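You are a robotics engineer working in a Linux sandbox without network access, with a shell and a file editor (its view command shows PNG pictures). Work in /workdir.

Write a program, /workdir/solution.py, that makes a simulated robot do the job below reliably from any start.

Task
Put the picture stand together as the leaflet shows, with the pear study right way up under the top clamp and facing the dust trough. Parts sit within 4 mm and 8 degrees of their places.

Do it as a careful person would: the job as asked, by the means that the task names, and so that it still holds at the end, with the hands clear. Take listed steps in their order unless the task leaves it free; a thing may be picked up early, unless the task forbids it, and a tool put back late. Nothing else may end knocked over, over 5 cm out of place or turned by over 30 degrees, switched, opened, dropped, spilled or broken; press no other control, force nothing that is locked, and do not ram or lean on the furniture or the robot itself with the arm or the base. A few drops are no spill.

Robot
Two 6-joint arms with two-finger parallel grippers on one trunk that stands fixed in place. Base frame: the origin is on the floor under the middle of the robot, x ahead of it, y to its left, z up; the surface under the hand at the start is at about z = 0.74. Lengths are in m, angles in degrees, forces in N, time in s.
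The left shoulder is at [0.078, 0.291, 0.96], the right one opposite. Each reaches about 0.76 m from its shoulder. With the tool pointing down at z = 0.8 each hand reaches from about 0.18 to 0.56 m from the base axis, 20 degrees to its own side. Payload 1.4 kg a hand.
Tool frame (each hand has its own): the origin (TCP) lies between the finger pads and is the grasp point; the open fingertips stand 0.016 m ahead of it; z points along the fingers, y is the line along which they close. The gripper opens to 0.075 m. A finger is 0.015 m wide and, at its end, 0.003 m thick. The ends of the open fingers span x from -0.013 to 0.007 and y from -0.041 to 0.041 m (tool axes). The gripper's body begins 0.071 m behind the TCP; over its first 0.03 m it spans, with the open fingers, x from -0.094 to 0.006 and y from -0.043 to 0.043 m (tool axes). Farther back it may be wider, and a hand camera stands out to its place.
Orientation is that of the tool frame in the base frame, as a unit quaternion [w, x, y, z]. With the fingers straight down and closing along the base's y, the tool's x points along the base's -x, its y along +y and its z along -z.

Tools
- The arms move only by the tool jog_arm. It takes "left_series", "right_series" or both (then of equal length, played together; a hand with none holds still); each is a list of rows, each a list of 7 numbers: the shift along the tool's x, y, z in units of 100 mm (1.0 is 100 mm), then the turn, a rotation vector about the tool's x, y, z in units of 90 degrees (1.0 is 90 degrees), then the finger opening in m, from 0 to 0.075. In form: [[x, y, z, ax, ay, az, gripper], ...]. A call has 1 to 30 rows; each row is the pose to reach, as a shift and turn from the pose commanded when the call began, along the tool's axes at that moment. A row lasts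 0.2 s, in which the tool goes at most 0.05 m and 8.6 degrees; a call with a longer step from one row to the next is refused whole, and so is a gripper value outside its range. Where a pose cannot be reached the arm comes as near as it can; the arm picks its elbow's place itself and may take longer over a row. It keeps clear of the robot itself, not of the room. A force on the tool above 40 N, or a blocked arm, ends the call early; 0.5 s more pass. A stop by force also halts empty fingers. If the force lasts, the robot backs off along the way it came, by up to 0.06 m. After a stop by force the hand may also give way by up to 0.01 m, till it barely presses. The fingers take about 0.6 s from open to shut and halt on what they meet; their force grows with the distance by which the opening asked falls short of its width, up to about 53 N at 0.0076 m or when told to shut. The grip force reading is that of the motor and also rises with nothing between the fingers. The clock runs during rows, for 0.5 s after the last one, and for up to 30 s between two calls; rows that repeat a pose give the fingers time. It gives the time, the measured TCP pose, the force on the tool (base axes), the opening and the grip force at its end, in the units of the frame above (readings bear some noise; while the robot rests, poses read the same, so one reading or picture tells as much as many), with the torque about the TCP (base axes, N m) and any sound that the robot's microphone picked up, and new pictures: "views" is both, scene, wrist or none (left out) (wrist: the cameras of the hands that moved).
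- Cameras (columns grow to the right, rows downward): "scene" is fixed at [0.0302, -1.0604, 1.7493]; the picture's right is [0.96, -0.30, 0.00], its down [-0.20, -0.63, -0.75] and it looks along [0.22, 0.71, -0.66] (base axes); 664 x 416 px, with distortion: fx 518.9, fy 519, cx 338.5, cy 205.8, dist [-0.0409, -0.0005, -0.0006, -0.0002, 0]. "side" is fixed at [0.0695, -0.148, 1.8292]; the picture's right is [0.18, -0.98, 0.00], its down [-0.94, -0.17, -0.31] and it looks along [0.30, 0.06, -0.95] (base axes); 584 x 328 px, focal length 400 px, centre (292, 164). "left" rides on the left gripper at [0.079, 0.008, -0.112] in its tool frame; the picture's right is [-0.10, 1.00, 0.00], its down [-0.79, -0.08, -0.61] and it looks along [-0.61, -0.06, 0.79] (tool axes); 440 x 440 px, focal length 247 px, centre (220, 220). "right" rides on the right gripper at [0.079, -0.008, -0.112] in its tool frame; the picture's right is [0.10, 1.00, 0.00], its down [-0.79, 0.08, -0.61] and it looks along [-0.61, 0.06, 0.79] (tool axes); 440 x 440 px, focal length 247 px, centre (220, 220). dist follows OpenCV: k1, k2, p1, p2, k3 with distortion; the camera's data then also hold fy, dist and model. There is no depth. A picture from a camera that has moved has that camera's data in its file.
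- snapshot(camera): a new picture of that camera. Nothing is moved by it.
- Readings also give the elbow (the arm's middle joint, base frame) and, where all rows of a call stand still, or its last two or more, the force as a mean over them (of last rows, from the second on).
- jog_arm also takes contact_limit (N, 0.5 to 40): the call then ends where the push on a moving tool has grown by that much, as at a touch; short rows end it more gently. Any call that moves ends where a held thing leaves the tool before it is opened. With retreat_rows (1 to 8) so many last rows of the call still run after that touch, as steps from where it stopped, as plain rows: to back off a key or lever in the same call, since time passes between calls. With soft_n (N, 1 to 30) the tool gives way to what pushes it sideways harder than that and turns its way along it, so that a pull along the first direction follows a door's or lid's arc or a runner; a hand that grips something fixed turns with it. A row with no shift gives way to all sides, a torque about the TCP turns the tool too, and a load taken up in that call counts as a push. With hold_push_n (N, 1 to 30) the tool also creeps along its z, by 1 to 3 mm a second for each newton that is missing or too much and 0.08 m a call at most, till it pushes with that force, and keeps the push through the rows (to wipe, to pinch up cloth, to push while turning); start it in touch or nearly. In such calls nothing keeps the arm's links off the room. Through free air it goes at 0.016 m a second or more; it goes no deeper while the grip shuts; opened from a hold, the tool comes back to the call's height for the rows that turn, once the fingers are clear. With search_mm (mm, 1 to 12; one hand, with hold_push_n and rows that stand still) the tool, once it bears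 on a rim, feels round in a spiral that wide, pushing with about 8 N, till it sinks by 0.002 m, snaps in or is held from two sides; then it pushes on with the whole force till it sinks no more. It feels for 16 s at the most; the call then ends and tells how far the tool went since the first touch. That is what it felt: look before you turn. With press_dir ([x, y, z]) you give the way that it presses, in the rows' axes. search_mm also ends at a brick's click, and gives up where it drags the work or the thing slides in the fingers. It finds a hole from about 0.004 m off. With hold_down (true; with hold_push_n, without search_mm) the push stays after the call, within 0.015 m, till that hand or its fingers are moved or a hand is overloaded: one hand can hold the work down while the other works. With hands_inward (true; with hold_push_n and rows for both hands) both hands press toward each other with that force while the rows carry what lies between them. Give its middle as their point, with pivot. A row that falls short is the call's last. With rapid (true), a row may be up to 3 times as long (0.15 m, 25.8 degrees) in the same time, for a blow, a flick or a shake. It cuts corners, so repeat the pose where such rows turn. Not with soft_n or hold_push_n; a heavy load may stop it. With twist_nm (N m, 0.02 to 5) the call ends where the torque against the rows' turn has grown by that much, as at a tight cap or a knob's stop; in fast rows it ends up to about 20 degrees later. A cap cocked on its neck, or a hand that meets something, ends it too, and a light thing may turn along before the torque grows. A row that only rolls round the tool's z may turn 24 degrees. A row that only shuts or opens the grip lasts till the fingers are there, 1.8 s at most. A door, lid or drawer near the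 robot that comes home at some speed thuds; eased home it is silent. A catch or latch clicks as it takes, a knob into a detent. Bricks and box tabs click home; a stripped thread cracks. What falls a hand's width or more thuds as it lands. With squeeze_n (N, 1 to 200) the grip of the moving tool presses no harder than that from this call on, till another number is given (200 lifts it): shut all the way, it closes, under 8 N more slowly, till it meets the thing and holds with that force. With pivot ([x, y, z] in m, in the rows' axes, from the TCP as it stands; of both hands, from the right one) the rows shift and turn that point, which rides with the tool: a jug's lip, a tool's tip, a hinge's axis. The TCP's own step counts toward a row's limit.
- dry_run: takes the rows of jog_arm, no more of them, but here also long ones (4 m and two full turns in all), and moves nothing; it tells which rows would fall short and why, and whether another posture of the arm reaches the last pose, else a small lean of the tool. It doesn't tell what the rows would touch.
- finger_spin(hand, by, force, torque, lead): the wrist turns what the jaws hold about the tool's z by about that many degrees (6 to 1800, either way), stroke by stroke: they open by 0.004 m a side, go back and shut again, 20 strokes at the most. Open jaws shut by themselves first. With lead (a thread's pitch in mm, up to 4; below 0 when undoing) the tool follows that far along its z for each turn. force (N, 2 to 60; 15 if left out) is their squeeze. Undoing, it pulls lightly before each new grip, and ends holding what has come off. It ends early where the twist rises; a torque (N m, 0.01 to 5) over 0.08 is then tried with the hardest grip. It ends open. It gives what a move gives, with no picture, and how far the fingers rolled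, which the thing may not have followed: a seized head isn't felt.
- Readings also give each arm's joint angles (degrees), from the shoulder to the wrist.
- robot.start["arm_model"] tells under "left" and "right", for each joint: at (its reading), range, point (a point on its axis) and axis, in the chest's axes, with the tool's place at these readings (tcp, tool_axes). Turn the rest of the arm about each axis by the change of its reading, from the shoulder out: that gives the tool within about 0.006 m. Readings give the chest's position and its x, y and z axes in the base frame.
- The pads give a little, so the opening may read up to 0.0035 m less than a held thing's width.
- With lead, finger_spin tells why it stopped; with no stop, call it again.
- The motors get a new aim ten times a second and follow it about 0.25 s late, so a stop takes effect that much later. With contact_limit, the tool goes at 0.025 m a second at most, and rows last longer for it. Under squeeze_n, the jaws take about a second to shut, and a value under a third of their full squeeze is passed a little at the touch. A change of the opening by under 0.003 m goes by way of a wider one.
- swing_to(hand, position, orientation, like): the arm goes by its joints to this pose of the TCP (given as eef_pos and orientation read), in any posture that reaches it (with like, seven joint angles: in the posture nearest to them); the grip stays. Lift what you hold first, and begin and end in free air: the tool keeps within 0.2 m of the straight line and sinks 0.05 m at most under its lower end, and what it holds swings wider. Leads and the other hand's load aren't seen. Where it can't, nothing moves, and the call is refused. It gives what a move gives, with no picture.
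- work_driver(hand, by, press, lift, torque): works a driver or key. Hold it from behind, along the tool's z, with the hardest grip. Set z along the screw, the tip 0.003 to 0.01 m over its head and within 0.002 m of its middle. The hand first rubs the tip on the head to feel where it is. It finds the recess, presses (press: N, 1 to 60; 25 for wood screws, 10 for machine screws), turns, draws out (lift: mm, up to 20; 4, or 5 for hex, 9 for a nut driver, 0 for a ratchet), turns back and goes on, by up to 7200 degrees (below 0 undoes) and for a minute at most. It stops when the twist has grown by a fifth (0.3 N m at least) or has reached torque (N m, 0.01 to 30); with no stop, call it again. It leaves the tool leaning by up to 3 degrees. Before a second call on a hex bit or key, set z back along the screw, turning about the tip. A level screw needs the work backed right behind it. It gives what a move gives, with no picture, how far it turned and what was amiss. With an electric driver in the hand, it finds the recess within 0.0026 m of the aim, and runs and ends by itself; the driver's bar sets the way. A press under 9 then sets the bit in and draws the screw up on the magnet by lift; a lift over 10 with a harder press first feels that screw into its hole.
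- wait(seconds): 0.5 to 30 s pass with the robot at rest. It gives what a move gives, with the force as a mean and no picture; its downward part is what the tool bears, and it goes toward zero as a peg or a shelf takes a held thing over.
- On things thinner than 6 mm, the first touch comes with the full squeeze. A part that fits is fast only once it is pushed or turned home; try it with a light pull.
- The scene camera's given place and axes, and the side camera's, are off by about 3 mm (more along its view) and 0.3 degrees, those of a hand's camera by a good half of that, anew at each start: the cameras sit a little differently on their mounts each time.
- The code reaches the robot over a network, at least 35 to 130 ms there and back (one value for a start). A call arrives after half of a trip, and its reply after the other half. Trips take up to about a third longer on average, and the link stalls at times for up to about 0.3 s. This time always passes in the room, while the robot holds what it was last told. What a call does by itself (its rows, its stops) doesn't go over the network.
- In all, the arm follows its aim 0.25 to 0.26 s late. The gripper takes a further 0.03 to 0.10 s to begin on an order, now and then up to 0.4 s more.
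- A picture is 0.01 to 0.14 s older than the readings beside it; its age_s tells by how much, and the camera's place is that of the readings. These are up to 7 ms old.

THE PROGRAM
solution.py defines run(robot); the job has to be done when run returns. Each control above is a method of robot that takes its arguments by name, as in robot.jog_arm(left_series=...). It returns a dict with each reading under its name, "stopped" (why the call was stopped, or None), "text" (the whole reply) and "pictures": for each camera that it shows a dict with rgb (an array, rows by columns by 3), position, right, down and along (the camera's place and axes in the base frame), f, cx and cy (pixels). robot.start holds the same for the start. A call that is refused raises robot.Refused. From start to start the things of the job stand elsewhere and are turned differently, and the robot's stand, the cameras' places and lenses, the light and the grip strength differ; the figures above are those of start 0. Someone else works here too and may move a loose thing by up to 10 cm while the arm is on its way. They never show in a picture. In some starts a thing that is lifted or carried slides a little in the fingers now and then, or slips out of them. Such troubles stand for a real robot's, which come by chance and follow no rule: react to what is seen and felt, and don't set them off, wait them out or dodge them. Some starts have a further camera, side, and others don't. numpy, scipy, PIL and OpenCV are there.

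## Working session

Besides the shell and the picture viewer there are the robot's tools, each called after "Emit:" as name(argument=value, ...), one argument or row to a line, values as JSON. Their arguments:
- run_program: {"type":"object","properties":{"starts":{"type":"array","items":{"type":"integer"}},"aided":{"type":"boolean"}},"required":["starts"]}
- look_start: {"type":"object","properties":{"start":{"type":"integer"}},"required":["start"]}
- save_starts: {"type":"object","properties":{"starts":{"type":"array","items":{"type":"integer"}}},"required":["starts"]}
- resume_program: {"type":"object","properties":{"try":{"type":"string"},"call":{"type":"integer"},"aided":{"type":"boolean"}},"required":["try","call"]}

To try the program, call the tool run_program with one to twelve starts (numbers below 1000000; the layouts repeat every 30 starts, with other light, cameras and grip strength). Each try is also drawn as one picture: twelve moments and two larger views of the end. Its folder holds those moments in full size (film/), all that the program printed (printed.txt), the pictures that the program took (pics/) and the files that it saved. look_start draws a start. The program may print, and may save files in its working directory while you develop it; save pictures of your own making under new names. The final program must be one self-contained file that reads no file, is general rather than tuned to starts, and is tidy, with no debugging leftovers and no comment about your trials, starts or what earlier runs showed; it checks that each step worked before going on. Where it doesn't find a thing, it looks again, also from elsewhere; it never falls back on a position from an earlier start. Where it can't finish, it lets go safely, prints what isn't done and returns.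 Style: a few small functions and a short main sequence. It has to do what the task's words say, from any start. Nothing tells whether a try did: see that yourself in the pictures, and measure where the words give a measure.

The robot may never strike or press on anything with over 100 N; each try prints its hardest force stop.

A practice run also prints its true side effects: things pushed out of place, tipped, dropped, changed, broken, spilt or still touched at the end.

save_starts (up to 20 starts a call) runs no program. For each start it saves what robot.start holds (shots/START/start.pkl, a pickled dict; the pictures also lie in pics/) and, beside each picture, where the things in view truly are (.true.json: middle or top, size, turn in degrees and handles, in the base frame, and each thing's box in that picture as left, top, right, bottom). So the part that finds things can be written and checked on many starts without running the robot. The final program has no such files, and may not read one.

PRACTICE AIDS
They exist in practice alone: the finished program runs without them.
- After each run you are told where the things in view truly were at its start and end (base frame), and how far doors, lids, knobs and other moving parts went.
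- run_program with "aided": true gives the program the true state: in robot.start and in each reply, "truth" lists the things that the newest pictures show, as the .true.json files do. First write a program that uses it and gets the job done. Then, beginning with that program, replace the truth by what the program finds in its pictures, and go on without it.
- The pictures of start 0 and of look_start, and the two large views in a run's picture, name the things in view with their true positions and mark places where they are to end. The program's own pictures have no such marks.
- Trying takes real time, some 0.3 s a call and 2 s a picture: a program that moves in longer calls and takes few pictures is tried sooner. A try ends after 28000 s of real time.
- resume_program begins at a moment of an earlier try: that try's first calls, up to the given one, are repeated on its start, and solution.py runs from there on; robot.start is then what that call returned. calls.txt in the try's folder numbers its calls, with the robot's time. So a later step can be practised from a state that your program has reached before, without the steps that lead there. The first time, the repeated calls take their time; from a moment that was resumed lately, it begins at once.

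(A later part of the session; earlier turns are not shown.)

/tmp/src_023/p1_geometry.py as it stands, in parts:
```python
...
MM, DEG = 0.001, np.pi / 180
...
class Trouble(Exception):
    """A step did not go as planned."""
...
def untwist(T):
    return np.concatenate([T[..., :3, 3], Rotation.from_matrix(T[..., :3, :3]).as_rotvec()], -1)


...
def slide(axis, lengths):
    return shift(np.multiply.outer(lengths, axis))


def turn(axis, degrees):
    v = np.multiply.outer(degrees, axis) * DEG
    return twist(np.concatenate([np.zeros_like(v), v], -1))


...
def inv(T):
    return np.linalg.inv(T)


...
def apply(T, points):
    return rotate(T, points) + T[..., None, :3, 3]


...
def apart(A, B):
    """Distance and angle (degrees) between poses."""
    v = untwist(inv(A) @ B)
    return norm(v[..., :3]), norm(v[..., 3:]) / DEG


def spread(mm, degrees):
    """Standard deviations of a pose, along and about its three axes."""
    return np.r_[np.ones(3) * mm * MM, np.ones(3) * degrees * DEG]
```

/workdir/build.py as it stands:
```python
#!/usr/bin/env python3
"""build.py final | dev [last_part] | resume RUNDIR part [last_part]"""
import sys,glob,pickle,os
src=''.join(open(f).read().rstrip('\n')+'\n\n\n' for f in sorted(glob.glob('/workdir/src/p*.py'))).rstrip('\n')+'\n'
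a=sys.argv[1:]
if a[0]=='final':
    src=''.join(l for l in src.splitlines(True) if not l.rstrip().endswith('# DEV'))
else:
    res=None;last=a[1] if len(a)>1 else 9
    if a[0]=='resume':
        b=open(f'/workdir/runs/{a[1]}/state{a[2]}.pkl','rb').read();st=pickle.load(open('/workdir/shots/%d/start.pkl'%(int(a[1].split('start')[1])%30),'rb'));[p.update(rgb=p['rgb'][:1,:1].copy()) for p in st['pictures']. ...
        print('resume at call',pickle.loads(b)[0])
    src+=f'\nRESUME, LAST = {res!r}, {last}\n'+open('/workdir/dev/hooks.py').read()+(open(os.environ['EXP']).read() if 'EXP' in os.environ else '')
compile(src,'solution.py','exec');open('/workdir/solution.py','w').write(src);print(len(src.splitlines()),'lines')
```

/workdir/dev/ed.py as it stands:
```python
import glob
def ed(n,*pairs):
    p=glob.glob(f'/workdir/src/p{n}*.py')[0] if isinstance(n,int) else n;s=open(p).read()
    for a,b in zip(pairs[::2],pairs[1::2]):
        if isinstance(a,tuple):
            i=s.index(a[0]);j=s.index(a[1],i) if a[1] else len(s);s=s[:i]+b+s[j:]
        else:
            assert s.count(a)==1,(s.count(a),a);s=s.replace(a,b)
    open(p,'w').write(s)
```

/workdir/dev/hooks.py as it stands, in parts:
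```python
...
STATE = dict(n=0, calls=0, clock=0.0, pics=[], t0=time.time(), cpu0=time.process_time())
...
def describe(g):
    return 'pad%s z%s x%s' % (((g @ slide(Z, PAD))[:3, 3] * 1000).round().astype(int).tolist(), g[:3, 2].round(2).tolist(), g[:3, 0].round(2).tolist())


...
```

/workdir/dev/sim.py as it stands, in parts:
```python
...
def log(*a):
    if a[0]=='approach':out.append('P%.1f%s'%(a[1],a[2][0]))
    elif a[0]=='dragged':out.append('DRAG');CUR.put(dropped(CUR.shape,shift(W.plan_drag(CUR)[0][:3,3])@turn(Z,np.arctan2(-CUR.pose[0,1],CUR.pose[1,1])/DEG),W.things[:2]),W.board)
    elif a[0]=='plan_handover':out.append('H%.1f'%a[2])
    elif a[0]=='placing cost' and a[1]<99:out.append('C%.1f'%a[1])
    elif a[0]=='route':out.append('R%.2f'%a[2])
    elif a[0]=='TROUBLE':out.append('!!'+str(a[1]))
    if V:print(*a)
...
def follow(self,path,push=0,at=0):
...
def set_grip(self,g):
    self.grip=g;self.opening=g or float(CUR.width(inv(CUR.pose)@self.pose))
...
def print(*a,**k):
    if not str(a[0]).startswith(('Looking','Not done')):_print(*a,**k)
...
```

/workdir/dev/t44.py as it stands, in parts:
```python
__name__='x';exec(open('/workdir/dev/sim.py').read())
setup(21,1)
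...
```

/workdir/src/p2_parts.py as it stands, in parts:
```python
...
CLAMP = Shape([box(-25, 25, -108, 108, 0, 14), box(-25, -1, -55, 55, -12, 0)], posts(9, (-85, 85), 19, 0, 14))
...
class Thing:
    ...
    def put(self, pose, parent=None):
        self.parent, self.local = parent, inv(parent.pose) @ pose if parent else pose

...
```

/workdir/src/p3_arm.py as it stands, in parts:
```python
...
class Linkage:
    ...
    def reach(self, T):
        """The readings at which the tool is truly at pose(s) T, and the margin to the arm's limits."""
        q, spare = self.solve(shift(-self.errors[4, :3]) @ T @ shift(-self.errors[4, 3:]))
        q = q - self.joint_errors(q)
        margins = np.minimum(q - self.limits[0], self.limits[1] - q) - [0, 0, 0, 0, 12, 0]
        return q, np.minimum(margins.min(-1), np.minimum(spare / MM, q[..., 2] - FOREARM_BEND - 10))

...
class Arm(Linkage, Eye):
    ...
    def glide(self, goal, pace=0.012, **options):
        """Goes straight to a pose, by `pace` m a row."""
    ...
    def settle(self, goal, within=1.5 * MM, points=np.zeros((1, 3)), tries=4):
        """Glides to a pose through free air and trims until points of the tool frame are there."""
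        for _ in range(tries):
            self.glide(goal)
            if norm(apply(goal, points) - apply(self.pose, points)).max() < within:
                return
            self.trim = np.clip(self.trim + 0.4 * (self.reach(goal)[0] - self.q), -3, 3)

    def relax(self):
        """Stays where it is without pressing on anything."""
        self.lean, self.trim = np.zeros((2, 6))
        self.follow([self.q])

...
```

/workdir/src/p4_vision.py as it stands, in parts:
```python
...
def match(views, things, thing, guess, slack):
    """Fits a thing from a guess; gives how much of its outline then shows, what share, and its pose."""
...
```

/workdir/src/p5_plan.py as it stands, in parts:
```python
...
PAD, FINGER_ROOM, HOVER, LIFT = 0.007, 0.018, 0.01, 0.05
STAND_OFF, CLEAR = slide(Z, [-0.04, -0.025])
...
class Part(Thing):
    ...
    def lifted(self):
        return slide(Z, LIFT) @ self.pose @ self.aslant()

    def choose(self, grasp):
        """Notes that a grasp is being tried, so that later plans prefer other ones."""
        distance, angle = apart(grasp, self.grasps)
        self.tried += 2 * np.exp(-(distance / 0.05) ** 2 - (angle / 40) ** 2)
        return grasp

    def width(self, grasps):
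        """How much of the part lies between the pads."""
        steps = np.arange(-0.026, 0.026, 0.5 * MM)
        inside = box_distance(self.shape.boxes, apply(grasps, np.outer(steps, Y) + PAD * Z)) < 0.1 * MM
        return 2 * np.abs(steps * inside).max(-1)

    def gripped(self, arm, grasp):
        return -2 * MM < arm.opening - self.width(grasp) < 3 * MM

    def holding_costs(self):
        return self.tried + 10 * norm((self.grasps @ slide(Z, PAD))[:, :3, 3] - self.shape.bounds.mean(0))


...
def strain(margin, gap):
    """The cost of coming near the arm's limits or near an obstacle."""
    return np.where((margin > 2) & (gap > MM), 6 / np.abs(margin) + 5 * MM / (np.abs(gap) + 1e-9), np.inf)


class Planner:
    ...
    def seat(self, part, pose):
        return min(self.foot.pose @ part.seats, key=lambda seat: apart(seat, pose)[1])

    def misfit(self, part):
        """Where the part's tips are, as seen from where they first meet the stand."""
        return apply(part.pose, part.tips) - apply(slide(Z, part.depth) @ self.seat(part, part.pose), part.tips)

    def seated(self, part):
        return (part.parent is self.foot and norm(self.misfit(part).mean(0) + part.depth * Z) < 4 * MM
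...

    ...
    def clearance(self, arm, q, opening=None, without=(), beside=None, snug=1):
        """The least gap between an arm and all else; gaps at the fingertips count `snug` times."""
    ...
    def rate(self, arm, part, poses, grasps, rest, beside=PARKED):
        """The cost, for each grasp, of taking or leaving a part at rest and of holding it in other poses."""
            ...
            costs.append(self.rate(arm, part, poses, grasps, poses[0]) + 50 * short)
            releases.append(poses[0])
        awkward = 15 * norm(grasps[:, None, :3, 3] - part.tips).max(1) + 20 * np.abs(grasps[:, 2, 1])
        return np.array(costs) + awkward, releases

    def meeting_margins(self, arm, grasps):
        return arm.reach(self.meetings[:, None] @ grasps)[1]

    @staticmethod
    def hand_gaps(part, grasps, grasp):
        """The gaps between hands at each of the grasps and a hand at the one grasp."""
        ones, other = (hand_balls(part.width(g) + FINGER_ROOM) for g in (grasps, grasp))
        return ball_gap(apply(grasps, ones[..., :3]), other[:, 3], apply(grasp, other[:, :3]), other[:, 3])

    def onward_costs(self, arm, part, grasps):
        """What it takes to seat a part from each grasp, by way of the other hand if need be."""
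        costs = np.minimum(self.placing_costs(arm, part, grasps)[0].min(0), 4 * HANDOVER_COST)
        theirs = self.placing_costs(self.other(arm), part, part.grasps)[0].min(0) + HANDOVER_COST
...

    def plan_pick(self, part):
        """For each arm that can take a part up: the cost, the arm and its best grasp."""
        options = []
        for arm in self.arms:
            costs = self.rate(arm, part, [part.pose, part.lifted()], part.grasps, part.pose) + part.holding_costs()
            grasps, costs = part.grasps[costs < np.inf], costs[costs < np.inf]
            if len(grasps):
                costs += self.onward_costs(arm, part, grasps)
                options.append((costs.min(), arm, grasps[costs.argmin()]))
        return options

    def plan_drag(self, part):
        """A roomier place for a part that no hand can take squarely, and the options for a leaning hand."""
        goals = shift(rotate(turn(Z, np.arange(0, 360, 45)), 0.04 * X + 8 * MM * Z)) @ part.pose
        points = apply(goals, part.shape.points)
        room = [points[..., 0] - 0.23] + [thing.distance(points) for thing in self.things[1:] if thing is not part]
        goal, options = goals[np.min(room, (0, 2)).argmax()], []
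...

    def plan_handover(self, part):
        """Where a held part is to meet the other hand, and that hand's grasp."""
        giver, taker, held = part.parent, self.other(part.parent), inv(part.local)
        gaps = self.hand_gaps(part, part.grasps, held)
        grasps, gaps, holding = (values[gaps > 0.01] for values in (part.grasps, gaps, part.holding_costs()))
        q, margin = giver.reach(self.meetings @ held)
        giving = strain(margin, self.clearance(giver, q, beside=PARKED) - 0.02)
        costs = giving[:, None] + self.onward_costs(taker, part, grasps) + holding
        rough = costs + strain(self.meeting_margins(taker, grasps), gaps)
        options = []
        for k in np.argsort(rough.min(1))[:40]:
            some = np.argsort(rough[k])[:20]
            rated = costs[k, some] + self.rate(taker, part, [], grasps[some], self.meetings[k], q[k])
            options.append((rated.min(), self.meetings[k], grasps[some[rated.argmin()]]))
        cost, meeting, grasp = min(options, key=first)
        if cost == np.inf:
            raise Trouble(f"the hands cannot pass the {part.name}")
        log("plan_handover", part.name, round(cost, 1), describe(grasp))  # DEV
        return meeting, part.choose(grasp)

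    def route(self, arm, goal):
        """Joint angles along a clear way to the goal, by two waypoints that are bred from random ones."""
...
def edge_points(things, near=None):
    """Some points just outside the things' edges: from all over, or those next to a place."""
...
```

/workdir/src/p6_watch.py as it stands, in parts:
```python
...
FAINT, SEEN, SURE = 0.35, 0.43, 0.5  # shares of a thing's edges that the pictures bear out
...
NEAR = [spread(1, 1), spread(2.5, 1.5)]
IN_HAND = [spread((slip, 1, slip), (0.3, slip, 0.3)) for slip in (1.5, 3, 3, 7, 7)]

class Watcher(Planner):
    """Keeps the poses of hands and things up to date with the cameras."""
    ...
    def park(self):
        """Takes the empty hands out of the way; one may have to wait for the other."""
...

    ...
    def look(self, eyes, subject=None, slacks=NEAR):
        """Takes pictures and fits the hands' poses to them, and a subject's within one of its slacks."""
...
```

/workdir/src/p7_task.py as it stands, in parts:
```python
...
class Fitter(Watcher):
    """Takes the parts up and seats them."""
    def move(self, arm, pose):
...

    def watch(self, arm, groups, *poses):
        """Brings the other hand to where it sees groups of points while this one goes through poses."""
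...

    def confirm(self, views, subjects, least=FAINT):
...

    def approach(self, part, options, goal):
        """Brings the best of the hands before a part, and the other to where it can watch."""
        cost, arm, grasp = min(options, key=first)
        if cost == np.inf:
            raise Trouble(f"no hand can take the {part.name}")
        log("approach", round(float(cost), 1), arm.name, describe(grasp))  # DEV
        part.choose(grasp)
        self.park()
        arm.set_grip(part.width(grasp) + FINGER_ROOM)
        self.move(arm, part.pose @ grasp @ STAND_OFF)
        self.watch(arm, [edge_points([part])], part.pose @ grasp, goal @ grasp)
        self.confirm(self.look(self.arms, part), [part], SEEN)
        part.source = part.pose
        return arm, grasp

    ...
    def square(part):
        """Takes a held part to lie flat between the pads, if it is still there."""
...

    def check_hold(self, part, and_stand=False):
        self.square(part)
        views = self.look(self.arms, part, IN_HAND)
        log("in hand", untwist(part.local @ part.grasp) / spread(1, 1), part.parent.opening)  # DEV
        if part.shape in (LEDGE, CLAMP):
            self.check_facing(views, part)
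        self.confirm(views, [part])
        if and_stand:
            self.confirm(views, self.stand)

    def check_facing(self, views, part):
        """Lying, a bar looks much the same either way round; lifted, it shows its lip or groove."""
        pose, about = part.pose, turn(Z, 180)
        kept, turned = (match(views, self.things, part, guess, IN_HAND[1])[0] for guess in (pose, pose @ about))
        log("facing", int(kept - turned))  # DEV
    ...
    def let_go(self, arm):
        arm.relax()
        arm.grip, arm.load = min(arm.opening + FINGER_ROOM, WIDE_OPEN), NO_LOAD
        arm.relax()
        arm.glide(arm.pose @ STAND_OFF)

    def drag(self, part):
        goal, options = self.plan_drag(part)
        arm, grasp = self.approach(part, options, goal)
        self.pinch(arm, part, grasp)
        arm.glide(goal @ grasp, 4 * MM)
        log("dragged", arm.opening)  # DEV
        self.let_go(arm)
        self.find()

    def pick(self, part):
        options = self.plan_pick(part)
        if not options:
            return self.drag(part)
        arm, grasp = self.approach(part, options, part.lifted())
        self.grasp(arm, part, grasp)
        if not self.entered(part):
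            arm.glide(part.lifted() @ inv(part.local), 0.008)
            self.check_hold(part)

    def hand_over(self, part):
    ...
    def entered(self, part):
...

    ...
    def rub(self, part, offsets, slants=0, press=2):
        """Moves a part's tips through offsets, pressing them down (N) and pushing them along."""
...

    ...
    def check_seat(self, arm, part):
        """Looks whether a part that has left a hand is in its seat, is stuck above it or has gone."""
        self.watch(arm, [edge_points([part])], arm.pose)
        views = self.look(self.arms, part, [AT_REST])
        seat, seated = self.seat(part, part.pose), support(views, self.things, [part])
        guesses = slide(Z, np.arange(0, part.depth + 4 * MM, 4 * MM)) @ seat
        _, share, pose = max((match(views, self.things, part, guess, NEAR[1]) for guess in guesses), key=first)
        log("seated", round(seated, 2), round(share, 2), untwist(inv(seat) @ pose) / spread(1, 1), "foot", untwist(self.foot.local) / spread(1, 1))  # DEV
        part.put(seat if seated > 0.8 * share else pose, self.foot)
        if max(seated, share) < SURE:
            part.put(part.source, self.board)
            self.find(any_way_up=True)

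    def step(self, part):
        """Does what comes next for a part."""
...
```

```bash
cd /workdir; cp -r src /tmp/src_024; cd dev; python3 - <<'E'
from ed import ed
ed(5,('    def plan_pick','    def plan_handover'),'''    def plan_pick(self, part):
        """The best arm and grasp with which to take a part up; short of room, the hand leans off the grasp."""
        options = [(np.inf,) * 4]
        for lean, arm in product([0] if part.racked else (0, -6, 6, -12, 12), self.arms):
            costs = self.rate(arm, part, [part.pose, part.lifted()], part.grasps @ turn(X, lean), part.pose)
            costs += part.holding_costs() + abs(lean)
            if (hopeful := costs < min(options, key=first)[0]).any():
                costs = costs[hopeful] + self.onward_costs(arm, part, part.grasps[hopeful])
                options.append((costs.min(), arm, part.grasps[hopeful][costs.argmin()], turn(X, lean)))
        cost, arm, grasp, lean = min(options, key=first)
        if cost == np.inf:
            raise Trouble(f"no hand can take the {part.name}")
        log("approach", round(float(cost), 1), arm.name, describe(grasp), "lean", round(untwist(lean)[3] / DEG))  # DEV
        return arm, part.choose(grasp), lean

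''')
ed(7,('    def approach(self','    @staticmethod\n    def square'),'''    def grasp(self, arm, part, grasp, lean=np.eye(4)):
        """Closes a hand that stands before a part on it."""
        tool = part.pose @ grasp @ lean
        arm.settle(tool @ CLEAR, 3 * MM)
        arm.settle(tool, 2 * MM)
        log("grasp error", untwist(inv(tool) @ arm.pose) / spread(1, 1))  # DEV
        if apart(arm.pose, tool)[0] > 8 * MM:
            raise Trouble(f"something keeps the fingers off the {part.name}")
        arm.set_grip(0)
        log("closed", arm.opening, untwist(inv(tool) @ arm.pose) / spread(1, 1))  # DEV
        if not part.gripped(arm, grasp):
            raise Trouble(f"the fingers missed the {part.name}")
        part.put(part.pose, arm)
        part.grasp = grasp
        self.square(part)
        arm.load = part.weight * Z, apply(part.local, part.shape.bounds).mean(0)
        arm.relax()

''',('    def drag(self','        if not self.entered(part):\n            arm.glide(part.lifted'),'''    def pick(self, part):
        arm, grasp, lean = self.plan_pick(part)
        self.park()
        arm.set_grip(part.width(grasp) + FINGER_ROOM)
        self.move(arm, part.pose @ grasp @ lean @ STAND_OFF)
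        self.watch(arm, [edge_points([part])], part.pose @ grasp, part.lifted() @ grasp)
        self.confirm(self.look(self.arms, part), [part], SEEN)
        part.source = part.pose
        self.grasp(arm, part, grasp, lean)
''',
'''        arm.glide(arm.pose @ STAND_OFF)
''','''        retreats = arm.pose @ slide(Z, [-0.04, -0.055, -0.07])
        q, margin = arm.reach(retreats)
        arm.glide(retreats[strain(margin, self.clearance(arm, q)).argmin()])
''',
('        seat, seated = self.seat(part, part.pose), support','            part.put(part.source, self.board)\n            self.find'),'''        seat, fits = self.seat(part, part.pose), []
        for guess in slide(Z, np.r_[0, 0:part.depth + 4 * MM:4 * MM]) @ seat:
            _, share, pose = match(views, self.things, part, guess, NEAR[1])
            fits.append((share + 0.06 * self.seated(part), pose))
        share, pose = max(fits, key=first)
        part.put(pose, self.foot)
        log("seated", self.seated(part) * 1, round(share, 2), untwist(inv(seat) @ pose) / spread(1, 1), "foot", untwist(self.foot.local) / spread(1, 1))  # DEV
        if share < SURE:
''')
ed(6,"for slip in (1.5, 3, 3, 7, 7)]","for slip in (1.5, 3, 3, 7, 7)] + [spread((5, 1, 3), (4, 3, 0.3))]")
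ed('/workdir/dev/sim.py',"out.append('P%.1f%s'%(a[1],a[2][0]))","out.append('P%.1f%s%s'%(a[1],a[2][0],a[5] or ''))")
E
cd ..; (for s in 1 2 4 5 10; do P=2 ./py dev/sim.py $s 8; done > /tmp/a &  for s in 1 2 4 7 8; do P=2 ./py dev/sim.py $s 21; done > /tmp/b; wait); cut -c1-110 /tmp/a /tmp/b
```

```text
8 7s | P15.1r-6 C8.0
8 9s | P11.4l H9.1 H5.4 C3.5
8 8s | P15.4r-6 C8.5
8 5s | P21.2r-12 H5.3 C3.5
8 9s | P15.3r-6 H5.1 C3.5
21 6s | P16.7r-6 H5.4 C3.7
21 5s | P14.2r-6 C6.5
21 9s | P18.4l6 H8.5 H5.9 C3.5
21 5s | P20.4r-12 C6.2
21 8s | P12.6l H8.7 H5.6 C3.7
```

```bash
cd /workdir; cd dev; python3 - <<'E'
from ed import ed
ed(7,'''                self.look(self.arms, part, IN_HAND)
            elif height == bottom:
                return
''','''                self.look(self.arms, part, IN_HAND)
                if part.shape is CLAMP:
                    self.gather(part)
            elif height == bottom:
                return

    def gather(self, clamp):
        """Sways the clamp to and fro in the uprights' play, so that its lips catch a leaning picture."""
        sway = np.outer(np.sin(np.linspace(0, 2 * np.pi, 25)), -5 * MM * X)
        self.rub(clamp, sway + (self.misfit(clamp)[:, 2].mean() - 3 * MM) * Z)
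        log("gathered", self.misfit(clamp).ravel() / MM)  # DEV
''')
ed('/workdir/dev/s',"elif x.startswith('dragged'):print('DRAG',end=' ')","elif x.startswith('gathered'):print('GATHER',end=' ')")
E
cd ..; ./build.py resume runs/024_start47 628
```

```text
Traceback (most recent call last):
  File "/workdir/./build.py", line 11, in <module>
    b=open(f'/workdir/runs/{a[1]}/state{a[2]}.pkl','rb').read();st=pickle.load(open('/workdir/shots/%d/start.pkl'%(int(a[1].split('start')[1])%30),'rb'));[p.update(rgb=p['rgb'][:1,:1].copy()) for p in st['pictures'].values()];res=(b,int(a[2]),pickle.dumps(st));last=a[3] if len(a)>3 else 9
      ~~~~^^^^^^^^^^^^^^^^^^^^^^^^^^^^^^^^^^^^^^^^^^^^^^
FileNotFoundError: [Errno 2] No such file or directory: '/workdir/runs/runs/024_start47/state628.pkl'
```

Emit:
resume_program(
  try="024_start47",
  call=628,
  aided=true,
)

```text
start 47: the program ran to its end; ended at 756 s after 0 calls; force stops 0; side effects: stand clamp is still touched; picture: runs/025_start47/film.png
truly, at the start (base frame, m): square upright middle [0.568, 0.21, 0.864], turned -90.0 degrees; square upright middle [0.568, 0.12, 0.864], turned -90.0 degrees; grooved ledge middle [0.334, 0.118, 0.766], turned -69.0 degrees; small pear study middle [0.543, -0.365, 0.819], turned -90.0 degrees; top clamp middle [0.463, 0.16, 0.768], turned -90.0 degrees; dust trough middle [0.401, -0.442, 0.761], turned 147.0 degrees; stand foot middle [0.483, -0.1, 0.779], turned -90.0 degrees; picture stand work board middle [0.463, -0.1, 0.76], turned -90.0 degrees
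truly, at the end (base frame, m): square upright middle [0.512, -0.014, 0.882], turned -90.0 degrees; square upright middle [0.513, -0.184, 0.882], turned -90.0 degrees; grooved ledge middle [0.503, -0.1, 0.818], turned -90.0 degrees; small pear study middle [0.486, -0.099, 0.883], turned -90.0 degrees; top clamp middle [0.461, 0.16, 0.813], turned -90.0 degrees; dust trough middle [0.444, -0.1, 0.776], turned -90.0 degrees; stand foot middle [0.483, -0.1, 0.779], turned -90.0 degrees; picture stand work board middle [0.463, -0.1, 0.76], turned -90.0 degrees; leaflet middle [0.76, 0.023, 0.873], turned -99.0 degrees
CRASH , robot.start["pictures"][name], self.pose)
                             ~~~~~~~~~~~~~~~~~~~~~~~^^^^^^
KeyError: 'left'
```

```bash
cd /workdir; ./build.py resume 024_start47 628
```

```text
resume at call 628
1599 lines
```

Emit:
resume_program(
  try="024_start47",
  call=628,
  aided=true,
)

```text
start 47: the program ran to its end; ended at 1391 s after 473 calls; force stops 0; side effects: none; picture: runs/026_start47/film.png
truly, at the start (base frame, m): square upright middle [0.568, 0.21, 0.864], turned -90.0 degrees; square upright middle [0.568, 0.12, 0.864], turned -90.0 degrees; grooved ledge middle [0.334, 0.118, 0.766], turned -69.0 degrees; small pear study middle [0.543, -0.365, 0.819], turned -90.0 degrees; top clamp middle [0.463, 0.16, 0.768], turned -90.0 degrees; dust trough middle [0.401, -0.442, 0.761], turned 147.0 degrees; stand foot middle [0.483, -0.1, 0.779], turned -90.0 degrees; picture stand work board middle [0.463, -0.1, 0.76], turned -90.0 degrees
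truly, at the end (base frame, m): square upright middle [0.514, -0.014, 0.882], turned -90.0 degrees; square upright middle [0.513, -0.184, 0.882], turned -90.0 degrees; grooved ledge middle [0.504, -0.1, 0.818], turned -90.0 degrees; small pear study middle [0.491, -0.1, 0.883], turned -90.0 degrees; top clamp middle [0.505, -0.099, 0.949], turned -90.0 degrees; dust trough middle [0.446, -0.1, 0.776], turned -90.0 degrees
Looking again: the right arm may not go there.
Looking again: the top clamp has left the fingers.
Looking again: stopped in row 8 (left hand): the held thing left the tool; the commanded pose is now the measured one.
```

```bash
cd /workdir; dev/s runs/026*; grep -v "orient\|match\|presence\|facing\|look " runs/026_start47/log.txt | cut -c1-150 | head -70
```

```text
## 026_start47
628 upri P4.5 56 g2 
651 upri v S0.83/0.60 
664 upri P4.9 !! row 24: the arm would meet the other arm;  !! the right arm may not go there !! heard: thud F 0.71 
716 ledg P5.9 70 g2 
745 ledg v S0.89/0.60 
758 trou P4.5 59 g0 
787 trou v S0.80/0.20 
800 stud P3.8 69 g1 
835 stud v S0.86/-0.20 
846 clam !! the top clamp has left the fingers F 0.12 id clam 0.78 
898 clam P7.1 60 g2 !! stopped in row 8 (left hand): the held thi F 0.51 
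967 clam P7.0 67 g4 ih2,-5,0 65 
999 clam H ih2,-6,0 71 g1 
1036 clam 55 s79 65 s74 68 z-22 v S0.83/-0.00 60 54 61 62 60 67 
end rss 432 cpu 65.7011 real 716.8386
[628 0s] ========= right upright state 628 real 1
[628 0s] approach 4.5 right pad[0, 0, 145] z[0.71, 0.0, -0.71] x[-0.71, 0.0, -0.71] lean 0
[647 786s] grasp error [ 1.5  0.9 -0.3 -0.1  0.2 -0.1]
[649 787s] closed 0.0174 [ 0.9 -0.6  0.1 -0.1  0.0 -0.2]
[651 788s] ========= right upright state 651 real 72
[651 788s] placing cost 3.2524
[653 789s] down [ -0.6   0.9 -35.2] wanted -36
[664 797s] seated 1 0.83 [ 0.6 -0.6 -0.2  0.2  0.9  0.5] foot [20.0 -0.3 -1.6 -0.3 -0.8 -0.1]
[664 797s] ========= left upright state 664 real 94
[664 797s] approach 4.9 right pad[0, 0, 178] z[0.87, 0.0, -0.5] x[-0.5, 0.0, -0.87] lean 0
[670 804s] SOUND   row 24: the arm would meet the other arm; short by 0.012 m and 1.0 degrees; no clear posture reaches the last pose from here; it do
[670 804s] TROUBLE the right arm may not go there
[674 806s] SOUND   heard: thud
[716 867s] ========= ledge state 716 real 175
[716 867s] approach 5.9 right pad[0, -95, 7] z[-0.0, 0.87, -0.5] x[0.0, -0.5, -0.87] lean 0
[741 904s] grasp error [ 1.6  0.3  0.2 -0.3 -0.1  0.3]
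[743 906s] closed 0.0498 [ 2.0  0.1  0.8 -0.0 -0.1 -0.1]
[745 907s] ========= ledge state 745 real 205
[745 907s] placing cost 3.8745
[747 908s] down [   0.5   -1.5 -184.1    1.1   -1.5 -184.9] wanted -184
[758 915s] seated 1 0.89 [ 0.6 -0.1  0.7 -0.3  0.1 -0.3] foot [19.9  0.4 -1.6 -0.1 -0.4  0.0]
[758 915s] ========= dust trough state 758 real 216
[758 915s] approach 4.5 right pad[-18, -35, 8] z[-0.0, 0.5, -0.87] x[-0.0, 0.87, 0.5] lean 0
[783 962s] grasp error [-0.2  0.1 -0.0  0.1  0.1  0.2]
[785 963s] closed 0.0019 [-0.1 -0.1 -0.2  0.3  0.1  0.3]
[787 964s] ========= dust trough state 787 real 260
[787 964s] placing cost 2.9606
[789 966s] down [ 0.1 -1.4 -5.3  0.7 -1.4 -6.1] wanted -6
[800 976s] seated 1 0.8 [ 0.2  1.1 -0.5  0.3  1.4  0.2] foot [20.2 -0.1 -1.2  0.1 -0.4 -0.0]
[800 976s] ========= pear study state 800 real 279
[800 976s] approach 3.8 right pad[0, 0, 51] z[-0.0, 0.5, -0.87] x[0.0, -0.87, -0.5] lean 0
[831 1017s] grasp error [ 0.6  0.2 -1.1 -0.1  0.1 -0.1]
[833 1018s] closed 0.0041 [ 0.7  0.0 -1.1 -0.1 -0.0  0.1]
[835 1019s] ========= pear study state 835 real 329
[835 1019s] placing cost 2.8053
[837 1021s] down [-0.4 -0.9 -8.7 -0.4 -0.9 -9.1] wanted -8
[846 1026s] seated 1 0.86 [-0.2 -0.0 -1.0  0.0  0.4  0.1] foot [20.4 -0.2 -1.2  0.1 -0.4  0.1]
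[846 1026s] ========= top clamp state 846 real 343
[846 1026s] placing cost 3.7596
[854 1049s] TROUBLE the top clamp has left the fingers
[898 1106s] identify top clamp [('clamp', 207, 0.78), ('clamp', 162, 0.78)] [ 368.5   38.1  771.3  -32.1 -176.3   -5.4]
[898 1106s] ========= top clamp state 898 real 444
[898 1106s] approach 7.1 left pad[0, 65, 2] z[-0.0, 0.26, 0.97] x[-0.0, 0.97, -0.26] lean 0
[915 1148s] grasp error [-0.6  0.1 -1.7 -0.2 -0.1 -0.1]
[917 1150s] closed 0.0499 [-0.9  0.1 -1.7 -0.4 -0.1 -0.1]
[921 1153s] STOPPED stopped in row 8 (left hand): the held thing left the tool; the commanded pose is now the measured one
[921 1153s] TROUBLE stopped in row 8 (left hand): the held thing left the tool; the commanded pose is now the measured one
[967 1219s] ========= top clamp state 967 real 537
[967 1219s] approach 7.0 left pad[0, -65, 2] z[0.0, 0.0, 1.0] x[-0.0, 1.0, 0.0] lean 0
[990 1249s] grasp error [-0.6  0.1  3.6  0.1 -0.2 -0.1]
[992 1250s] closed 0.0499 [-0.9  0.4  3.5 -0.1 -0.2 -0.1]
[999 1255s] in hand [ 1.7 -0.6 -5.4  0.0  0.2  0.4] 0.0499
[999 1255s] ========= top clamp state 999 real 573
[999 1255s] placing cost inf
[1001 1263s] plan_handover top clamp 2.8 pad[0, 0, 12] z[-0.0, 0.71, -0.71] x[0.0, -0.71, -0.71]
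[1012 1280s] in hand [ 2.1 -0.7 -5.8 -0.4 -0.3  0.3] 0.0495
[1026 1292s] grasp error [-0.1  0.8  0.6 -0.3  0.0 -0.2]
[1028 1293s] closed 0.0495 [ 0.1 -0.2  0.9 -0.1  0.1 -0.1]
[1036 1298s] ========= top clamp state 1036 real 624
[1036 1298s] placing cost 1.8828
[1049 1324s] in hand [ 0.1  0.1 -3.8 -0.7  0.2 -0.1] 0.0495
[1058 1329s] in hand [ 1.4  1.0 -4.3 -0.4 -0.4  0.0] 0.0495
[1068 1336s] touch [-3.0 -0.0 -1.4 -3.7 -0.0 -2.1]
[1070 1342s] swept [  0.3  -0.7  -7.6  -0.2  -0.7 -10.2]
[1072 1346s] righted [ -3.0  -0.5 -23.6  -3.3  -0.5 -26.0]
[1075 1347s] in hand [ 1.1  0.3 -4.6 -0.3 -0.1 -0.2] 0.0495
[1075 1347s] seen [ -2.2  -0.1 -22.1  -2.8  -0.1 -25.2] [-1.0  1.0  0.2]
[1077 1350s] down [ -0.5  -0.1 -39.8  -0.6  -0.1 -39.5] wanted -42
[1088 1359s] seated 1 0.83 [-0.0  0.8 -0.3  0.7  5.6 -0.1] foot [20.4  0.1 -1.3 -0.4  0.1 -0.1]
[1101 1390s] end rss 432 cpu 65.7011 real 716.8386
```

```bash
cd /workdir; cd dev; python3 - <<'E'
from ed import ed
ed(7,'''        for _ in range(14):
            try:
                self.step(part)''','''        for _ in range(16):
            if self.seated(part):
                return
            try:
                self.step(part)''','''            if self.seated(part):
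                return
        raise Trouble(f"the {part.name} could not''','''        raise Trouble(f"the {part.name} could not''')
E
cd ..; ./build.py resume 024_start47 628; cat dev/s
```

```text
resume at call 628
1599 lines
#!/usr/bin/env python3
"""s RUNS... : one line per step"""
import sys,re,os
for r in sys.argv[1:]:
    print('##',os.path.basename(r),end='')
    for l in open(r+'/log.txt'):
        m=re.match(r'\[(\d+) (\d+)s\] (.*)',l)
        if not m:continue
        n,t,x=m.groups();v=[float(a) for a in re.findall(r'-?\d+\.\d+',x)]
        if x.startswith('====='):print(f'\n{n} {x.split(" state")[0].split()[-1][:4]}',end=' ')
        elif x.startswith('approach'):print('P'+x.split()[1],end=' ')
        elif x.startswith('gathered'):print('GATHER',end=' ')
        elif x.startswith('plan_hand'):print('H',end=' ')
        elif x.startswith('presence ['):print('F',min(v),end=' ')
        elif x.startswith('presence'):print(('s' if 'foot' in x else '')+'%d'%round(100*v[-1]),end=' ')
        elif x.startswith('grasp error'):print('g%.0f'%sum(a*a for a in v[:3])**.5,end=' ')
        elif x.startswith('in hand') and max(map(abs,v[:6]))>5:print('ih',','.join(str(round(a)) for a in v[:6:2]),sep='',end=' ')
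        elif x.startswith('seen'):print('z%.0f'%v[2],end=' ')
        elif x.startswith('down'):print('v',end='')
        elif x.startswith('seated'):print(' S%.2f/%.2f'%(v[0],v[1]),end=' ')
        elif x.startswith('identify'):print('id',x.split(' [')[0].split()[-1][:4],v[0],end=' ')
        elif x.startswith('route'):print('R%.2f'%v[0],end=' ')
        elif x.startswith('board'):print('B',max(v[:12]),end=' ')
        elif 'out of reach, appr' in x:print('<'+n+x.split(': ',2)[2][-52:-30]+'>',end='')
        elif x.startswith(('TROUBLE','SOUND')) and 'stops so' not in x:print('!!',x[8:50],end=' ')
        elif x.startswith('end'):print('\n'+x)
```

Emit:
resume_program(
  try="024_start47",
  call=628,
  aided=true,
)

```text
start 47: the program ran to its end; ended at 861 s after 74 calls; force stops 0; side effects: none; picture: runs/027_start47/film.png
truly, at the start (base frame, m): square upright middle [0.568, 0.21, 0.864], turned -90.0 degrees; square upright middle [0.568, 0.12, 0.864], turned -90.0 degrees; grooved ledge middle [0.334, 0.118, 0.766], turned -69.0 degrees; small pear study middle [0.543, -0.365, 0.819], turned -90.0 degrees; top clamp middle [0.463, 0.16, 0.768], turned -90.0 degrees; dust trough middle [0.401, -0.442, 0.761], turned 147.0 degrees; stand foot middle [0.483, -0.1, 0.779], turned -90.0 degrees; picture stand work board middle [0.463, -0.1, 0.76], turned -90.0 degrees
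truly, at the end (base frame, m): square upright middle [0.513, -0.015, 0.882], turned -90.0 degrees; square upright middle [0.514, -0.185, 0.882], turned -90.0 degrees; grooved ledge middle [0.504, -0.099, 0.818], turned -90.0 degrees; small pear study middle [0.491, -0.099, 0.883], turned -90.0 degrees; top clamp middle [0.504, -0.1, 0.949], turned -90.0 degrees; dust trough middle [0.444, -0.1, 0.776], turned -90.0 degrees
```

```bash
cd /workdir; grep -v "orient\|match\|presence\|facing\|look " runs/027_start47/log.txt | cut -c1-130 | head -30
```

```text
[628 0s] ========= top clamp state 628 real 1
[628 0s] placing cost 3.5422
[639 780s] in hand [-2.7 -0.4  1.1  0.1 -0.6  0.4] 0.0494
[650 786s] in hand [-2.4 -0.8  2.0  0.0 -1.1  0.4] 0.0494
[656 791s] touch [-2.0 -2.2  0.9 -1.9 -2.2 -0.0]
[658 797s] swept [  5.7   3.3 -10.3   3.0   3.2  -6.0]
[660 800s] righted [  2.8   3.6 -26.8  -0.2   3.5 -21.7]
[663 801s] in hand [-2.8 -0.6  1.6  0.0 -1.6  0.3] 0.0494
[663 801s] seen [  4.1   2.2 -26.1  -0.2   2.1 -21.3] [1.7 0.2 1.4]
[665 804s] down [  1.8  -0.9 -25.7   1.9  -1.0 -29.8] wanted -42
[672 813s] gathered [ -1.6   0.8 -39.5  -1.3   0.8 -36.3]
[674 815s] down [  0.2  -0.9 -38.9   0.6  -0.9 -40.3] wanted -42
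[685 824s] seated 1 0.71 [ 1.6 -0.6 -0.2 -0.2  5.6 -0.2] foot [19.7  0.1 -1.7 -0.0 -0.5  0.4]
[702 861s] end rss 379 cpu 10.2552 real 168.7866
```

```bash
cd /workdir; cat > dev/x_drop.py <<'E'
ONLY = ("right upright", "left upright", "dust trough")
LEFT = dict.fromkeys(ONLY, 1)
_fit2 = Fitter.fit
def fit(self, part):
    STATE["troubles"] = 0
    if part.name in ONLY:
        try:
            _fit2(self, part)
        except (Trouble, AssertionError) as e:
            log("TROUBLE GAVEUP", e)
            if part.held: raise
            self.parts[self.parts.index(part)].parent = self.scenery[1]
Fitter.fit = fit
Fitter.inspect = Fitter.finish = lambda self: None
_travel = Watcher.travel
def travel(self, arm, q):
    part = next((p for p in self.parts if p.parent is arm), None)
    if part and LEFT.get(part.name):
        LEFT[part.name] -= 1
        path = self.route(arm, q); rng = np.random.default_rng(int(abs(arm.q[0]) * 1e4))
        arm.follow(path[:rng.integers(len(path) // 4 + 1, len(path))])
        arm.set_grip(min(arm.opening + .02, .075)); arm.set_grip(0)
        raise Trouble("FORCED DROP")
    _travel(self, arm, q)
Watcher.travel = travel
_print = print
def print(*a, **k):
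    if k: _print(*a, **k)
E
sed -i "s/print(' S%.2f\/%.2f'%(v\[0\],v\[1\]),end=' ')/print(' S%s:%.2f'%(x.split()[1],v[0]),end=' ')/" dev/s; sed -i "s/print('P'+x.split()\[1\],end=' ')/print('P'+x.split()[1]+('L'+x.split()[-1])*(x.split()[-2]=='lean' and x.split()[-1]!='0'),end=' ')/" dev/s; EXP=dev/x_drop.py ./build.py dev
```

```text
1627 lines
```

Emit:
run_program(
  starts=[60,61,62,63,64,65],
  aided=true,
)

```text
start 60: the program ran to its end; ended at 929 s after 667 calls; force stops 0; side effects: stand upright0 is still touched; picture: runs/028_start60/film.png
truly, at the start (base frame, m): square upright middle [0.518, 0.16, 0.864], turned -90.0 degrees; square upright middle [0.518, 0.07, 0.864], turned -90.0 degrees; grooved ledge middle [0.256, 0.179, 0.758], turned -89.0 degrees; small pear study middle [0.493, -0.415, 0.819], turned -90.0 degrees; top clamp middle [0.413, 0.11, 0.768], turned -90.0 degrees; dust trough middle [0.306, -0.456, 0.761], turned -53.0 degrees; picture stand work board middle [0.413, -0.15, 0.76], turned -90.0 degrees; stand foot middle [0.433, -0.15, 0.779], turned -90.0 degrees
truly, at the end (base frame, m): square upright middle [0.473, -0.096, 0.884], turned -91.0 degrees; square upright middle [0.54, -0.285, 0.759], turned -174.0 degrees; grooved ledge middle [0.254, 0.178, 0.757], turned -89.0 degrees; small pear study middle [0.493, -0.416, 0.819], turned -90.0 degrees; top clamp middle [0.413, 0.109, 0.768], turned -90.0 degrees; dust trough middle [0.306, -0.457, 0.761], turned -54.0 degrees; stand foot middle [0.436, -0.16, 0.779], turned -91.0 degrees; picture stand work board middle [0.413, -0.151, 0.76], turned -90.0 degrees; leaflet middle [0.689, -0.209, 0.873], turned -91.0 degrees

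start 61: the program ran to its end; ended at 1153 s after 784 calls; force stops 0; side effects: stand upright1 was dropped, not set down; stand trough was dropped, not set down; picture: runs/028_start61/film.png
truly, at the start (base frame, m): square upright middle [0.568, 0.16, 0.864], turned -90.0 degrees; square upright middle [0.568, 0.07, 0.864], turned -90.0 degrees; grooved ledge middle [0.298, 0.011, 0.757], turned 93.0 degrees; small pear study middle [0.543, -0.415, 0.819], turned -90.0 degrees; top clamp middle [0.473, 0.222, 0.764], turned 178.0 degrees; dust trough middle [0.336, -0.344, 0.761], turned 103.0 degrees; stand foot middle [0.483, -0.15, 0.779], turned -90.0 degrees; picture stand work board middle [0.463, -0.15, 0.76], turned -90.0 degrees
truly, at the end (base frame, m): square upright middle [0.597, 0.058, 0.759], turned 24.0 degrees; square upright middle [0.594, -0.202, 0.759], turned 180.0 degrees; grooved ledge middle [0.298, 0.011, 0.757], turned 93.0 degrees; small pear study middle [0.543, -0.415, 0.819], turned -90.0 degrees; top clamp middle [0.473, 0.222, 0.764], turned 178.0 degrees; dust trough middle [0.445, -0.151, 0.776], turned -91.0 degrees; stand foot middle [0.483, -0.15, 0.779], turned -90.0 degrees; picture stand work board middle [0.463, -0.15, 0.76], turned -90.0 degrees; leaflet middle [0.778, -0.159, 0.873], turned -92.0 degrees

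start 62: the program ran to its end; ended at 327 s after 208 calls; force stops 0; side effects: stand upright1 is still touched; picture: runs/028_start62/film.png
truly, at the start (base frame, m): square upright middle [0.568, 0.11, 0.864], turned -90.0 degrees; square upright middle [0.568, 0.02, 0.864], turned -90.0 degrees; grooved ledge middle [0.327, 0.03, 0.766], turned -86.0 degrees; small pear study middle [0.543, -0.465, 0.819], turned -90.0 degrees; top clamp middle [0.463, 0.06, 0.768], turned -90.0 degrees; dust trough middle [0.429, -0.433, 0.761], turned 78.0 degrees; stand foot middle [0.483, -0.2, 0.779], turned -90.0 degrees; picture stand work board middle [0.463, -0.2, 0.76], turned -90.0 degrees
truly, at the end (base frame, m): square upright middle [0.568, 0.11, 0.864], turned -90.0 degrees; square upright middle [0.542, -0.276, 0.882], turned -90.0 degrees; grooved ledge middle [0.326, 0.03, 0.766], turned -86.0 degrees; small pear study middle [0.543, -0.465, 0.819], turned -90.0 degrees; top clamp middle [0.463, 0.06, 0.768], turned -90.0 degrees; dust trough middle [0.429, -0.433, 0.761], turned 78.0 degrees; stand foot middle [0.483, -0.201, 0.779], turned -90.0 degrees; picture stand work board middle [0.463, -0.2, 0.76], turned -90.0 degrees; leaflet middle [0.733, -0.164, 0.873], turned -90.0 degrees

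start 63: the program ran to its end; ended at 971 s after 676 calls; force stops 0; side effects: none; picture: runs/028_start63/film.png
truly, at the start (base frame, m): square upright middle [0.568, 0.21, 0.864], turned -90.0 degrees; square upright middle [0.568, 0.12, 0.864], turned -90.0 degrees; grooved ledge middle [0.38, 0.226, 0.767], turned -110.0 degrees; small pear study middle [0.543, -0.365, 0.819], turned -90.0 degrees; top clamp middle [0.496, 0.244, 0.768], turned 95.0 degrees; dust trough middle [0.386, -0.335, 0.761], turned 150.0 degrees; picture stand work board middle [0.463, -0.1, 0.76], turned -90.0 degrees; stand foot middle [0.483, -0.1, 0.779], turned -90.0 degrees
truly, at the end (base frame, m): square upright middle [0.684, 0.272, 0.755], turned 126.0 degrees; square upright middle [0.626, 0.099, 0.757], turned -180.0 degrees; grooved ledge middle [0.38, 0.226, 0.767], turned -110.0 degrees; small pear study middle [0.543, -0.365, 0.819], turned -90.0 degrees; top clamp middle [0.497, 0.244, 0.768], turned 95.0 degrees; dust trough middle [0.445, -0.1, 0.776], turned -90.0 degrees; stand foot middle [0.483, -0.1, 0.779], turned -90.0 degrees; picture stand work board middle [0.463, -0.1, 0.76], turned -90.0 degrees; leaflet middle [0.767, -0.105, 0.873], turned -98.0 degrees

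start 64: the program ran to its end; ended at 488 s after 337 calls; force stops 0; side effects: stand upright1 is still touched; picture: runs/028_start64/film.png
truly, at the start (base frame, m): square upright middle [0.518, 0.11, 0.864], turned -90.0 degrees; square upright middle [0.518, 0.02, 0.864], turned -90.0 degrees; grooved ledge middle [0.276, 0.019, 0.766], turned -70.0 degrees; small pear study middle [0.493, -0.465, 0.819], turned -90.0 degrees; top clamp middle [0.413, 0.06, 0.768], turned -90.0 degrees; dust trough middle [0.276, -0.446, 0.761], turned 83.0 degrees; stand foot middle [0.433, -0.2, 0.779], turned -90.0 degrees; picture stand work board middle [0.413, -0.2, 0.76], turned -90.0 degrees
truly, at the end (base frame, m): square upright middle [0.518, 0.11, 0.864], turned -90.0 degrees; square upright middle [0.447, -0.269, 0.917], turned -97.0 degrees; grooved ledge middle [0.272, 0.019, 0.765], turned -72.0 degrees; small pear study middle [0.493, -0.465, 0.819], turned -90.0 degrees; top clamp middle [0.413, 0.06, 0.768], turned -90.0 degrees; dust trough middle [0.276, -0.446, 0.761], turned 83.0 degrees; stand foot middle [0.415, -0.204, 0.779], turned -96.0 degrees; picture stand work board middle [0.413, -0.2, 0.76], turned -90.0 degrees; leaflet middle [0.722, -0.156, 0.873], turned -84.0 degrees

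start 65: the program ran to its end; ended at 1071 s after 572 calls; force stops 0; side effects: stand upright0 is still touched; picture: runs/028_start65/film.png
truly, at the start (base frame, m): square upright middle [0.518, 0.21, 0.864], turned -90.0 degrees; square upright middle [0.518, 0.12, 0.864], turned -90.0 degrees; grooved ledge middle [0.289, 0.16, 0.765], turned -61.0 degrees; small pear study middle [0.493, -0.365, 0.819], turned -90.0 degrees; top clamp middle [0.451, 0.25, 0.767], turned 80.0 degrees; dust trough middle [0.3, -0.229, 0.761], turned -89.0 degrees; stand foot middle [0.433, -0.1, 0.779], turned -90.0 degrees; picture stand work board middle [0.413, -0.1, 0.76], turned -90.0 degrees
truly, at the end (base frame, m): square upright middle [0.493, -0.038, 0.881], turned -89.0 degrees; square upright middle [0.588, -0.217, 0.749], turned -180.0 degrees; grooved ledge middle [0.289, 0.161, 0.765], turned -61.0 degrees; small pear study middle [0.493, -0.365, 0.819], turned -90.0 degrees; top clamp middle [0.452, 0.25, 0.767], turned 76.0 degrees; dust trough middle [0.3, -0.229, 0.761], turned -89.0 degrees; stand foot middle [0.433, -0.101, 0.779], turned -90.0 degrees; picture stand work board middle [0.413, -0.1, 0.76], turned -90.0 degrees; leaflet middle [0.71, -0.1, 0.873], turned -94.0 degrees
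```

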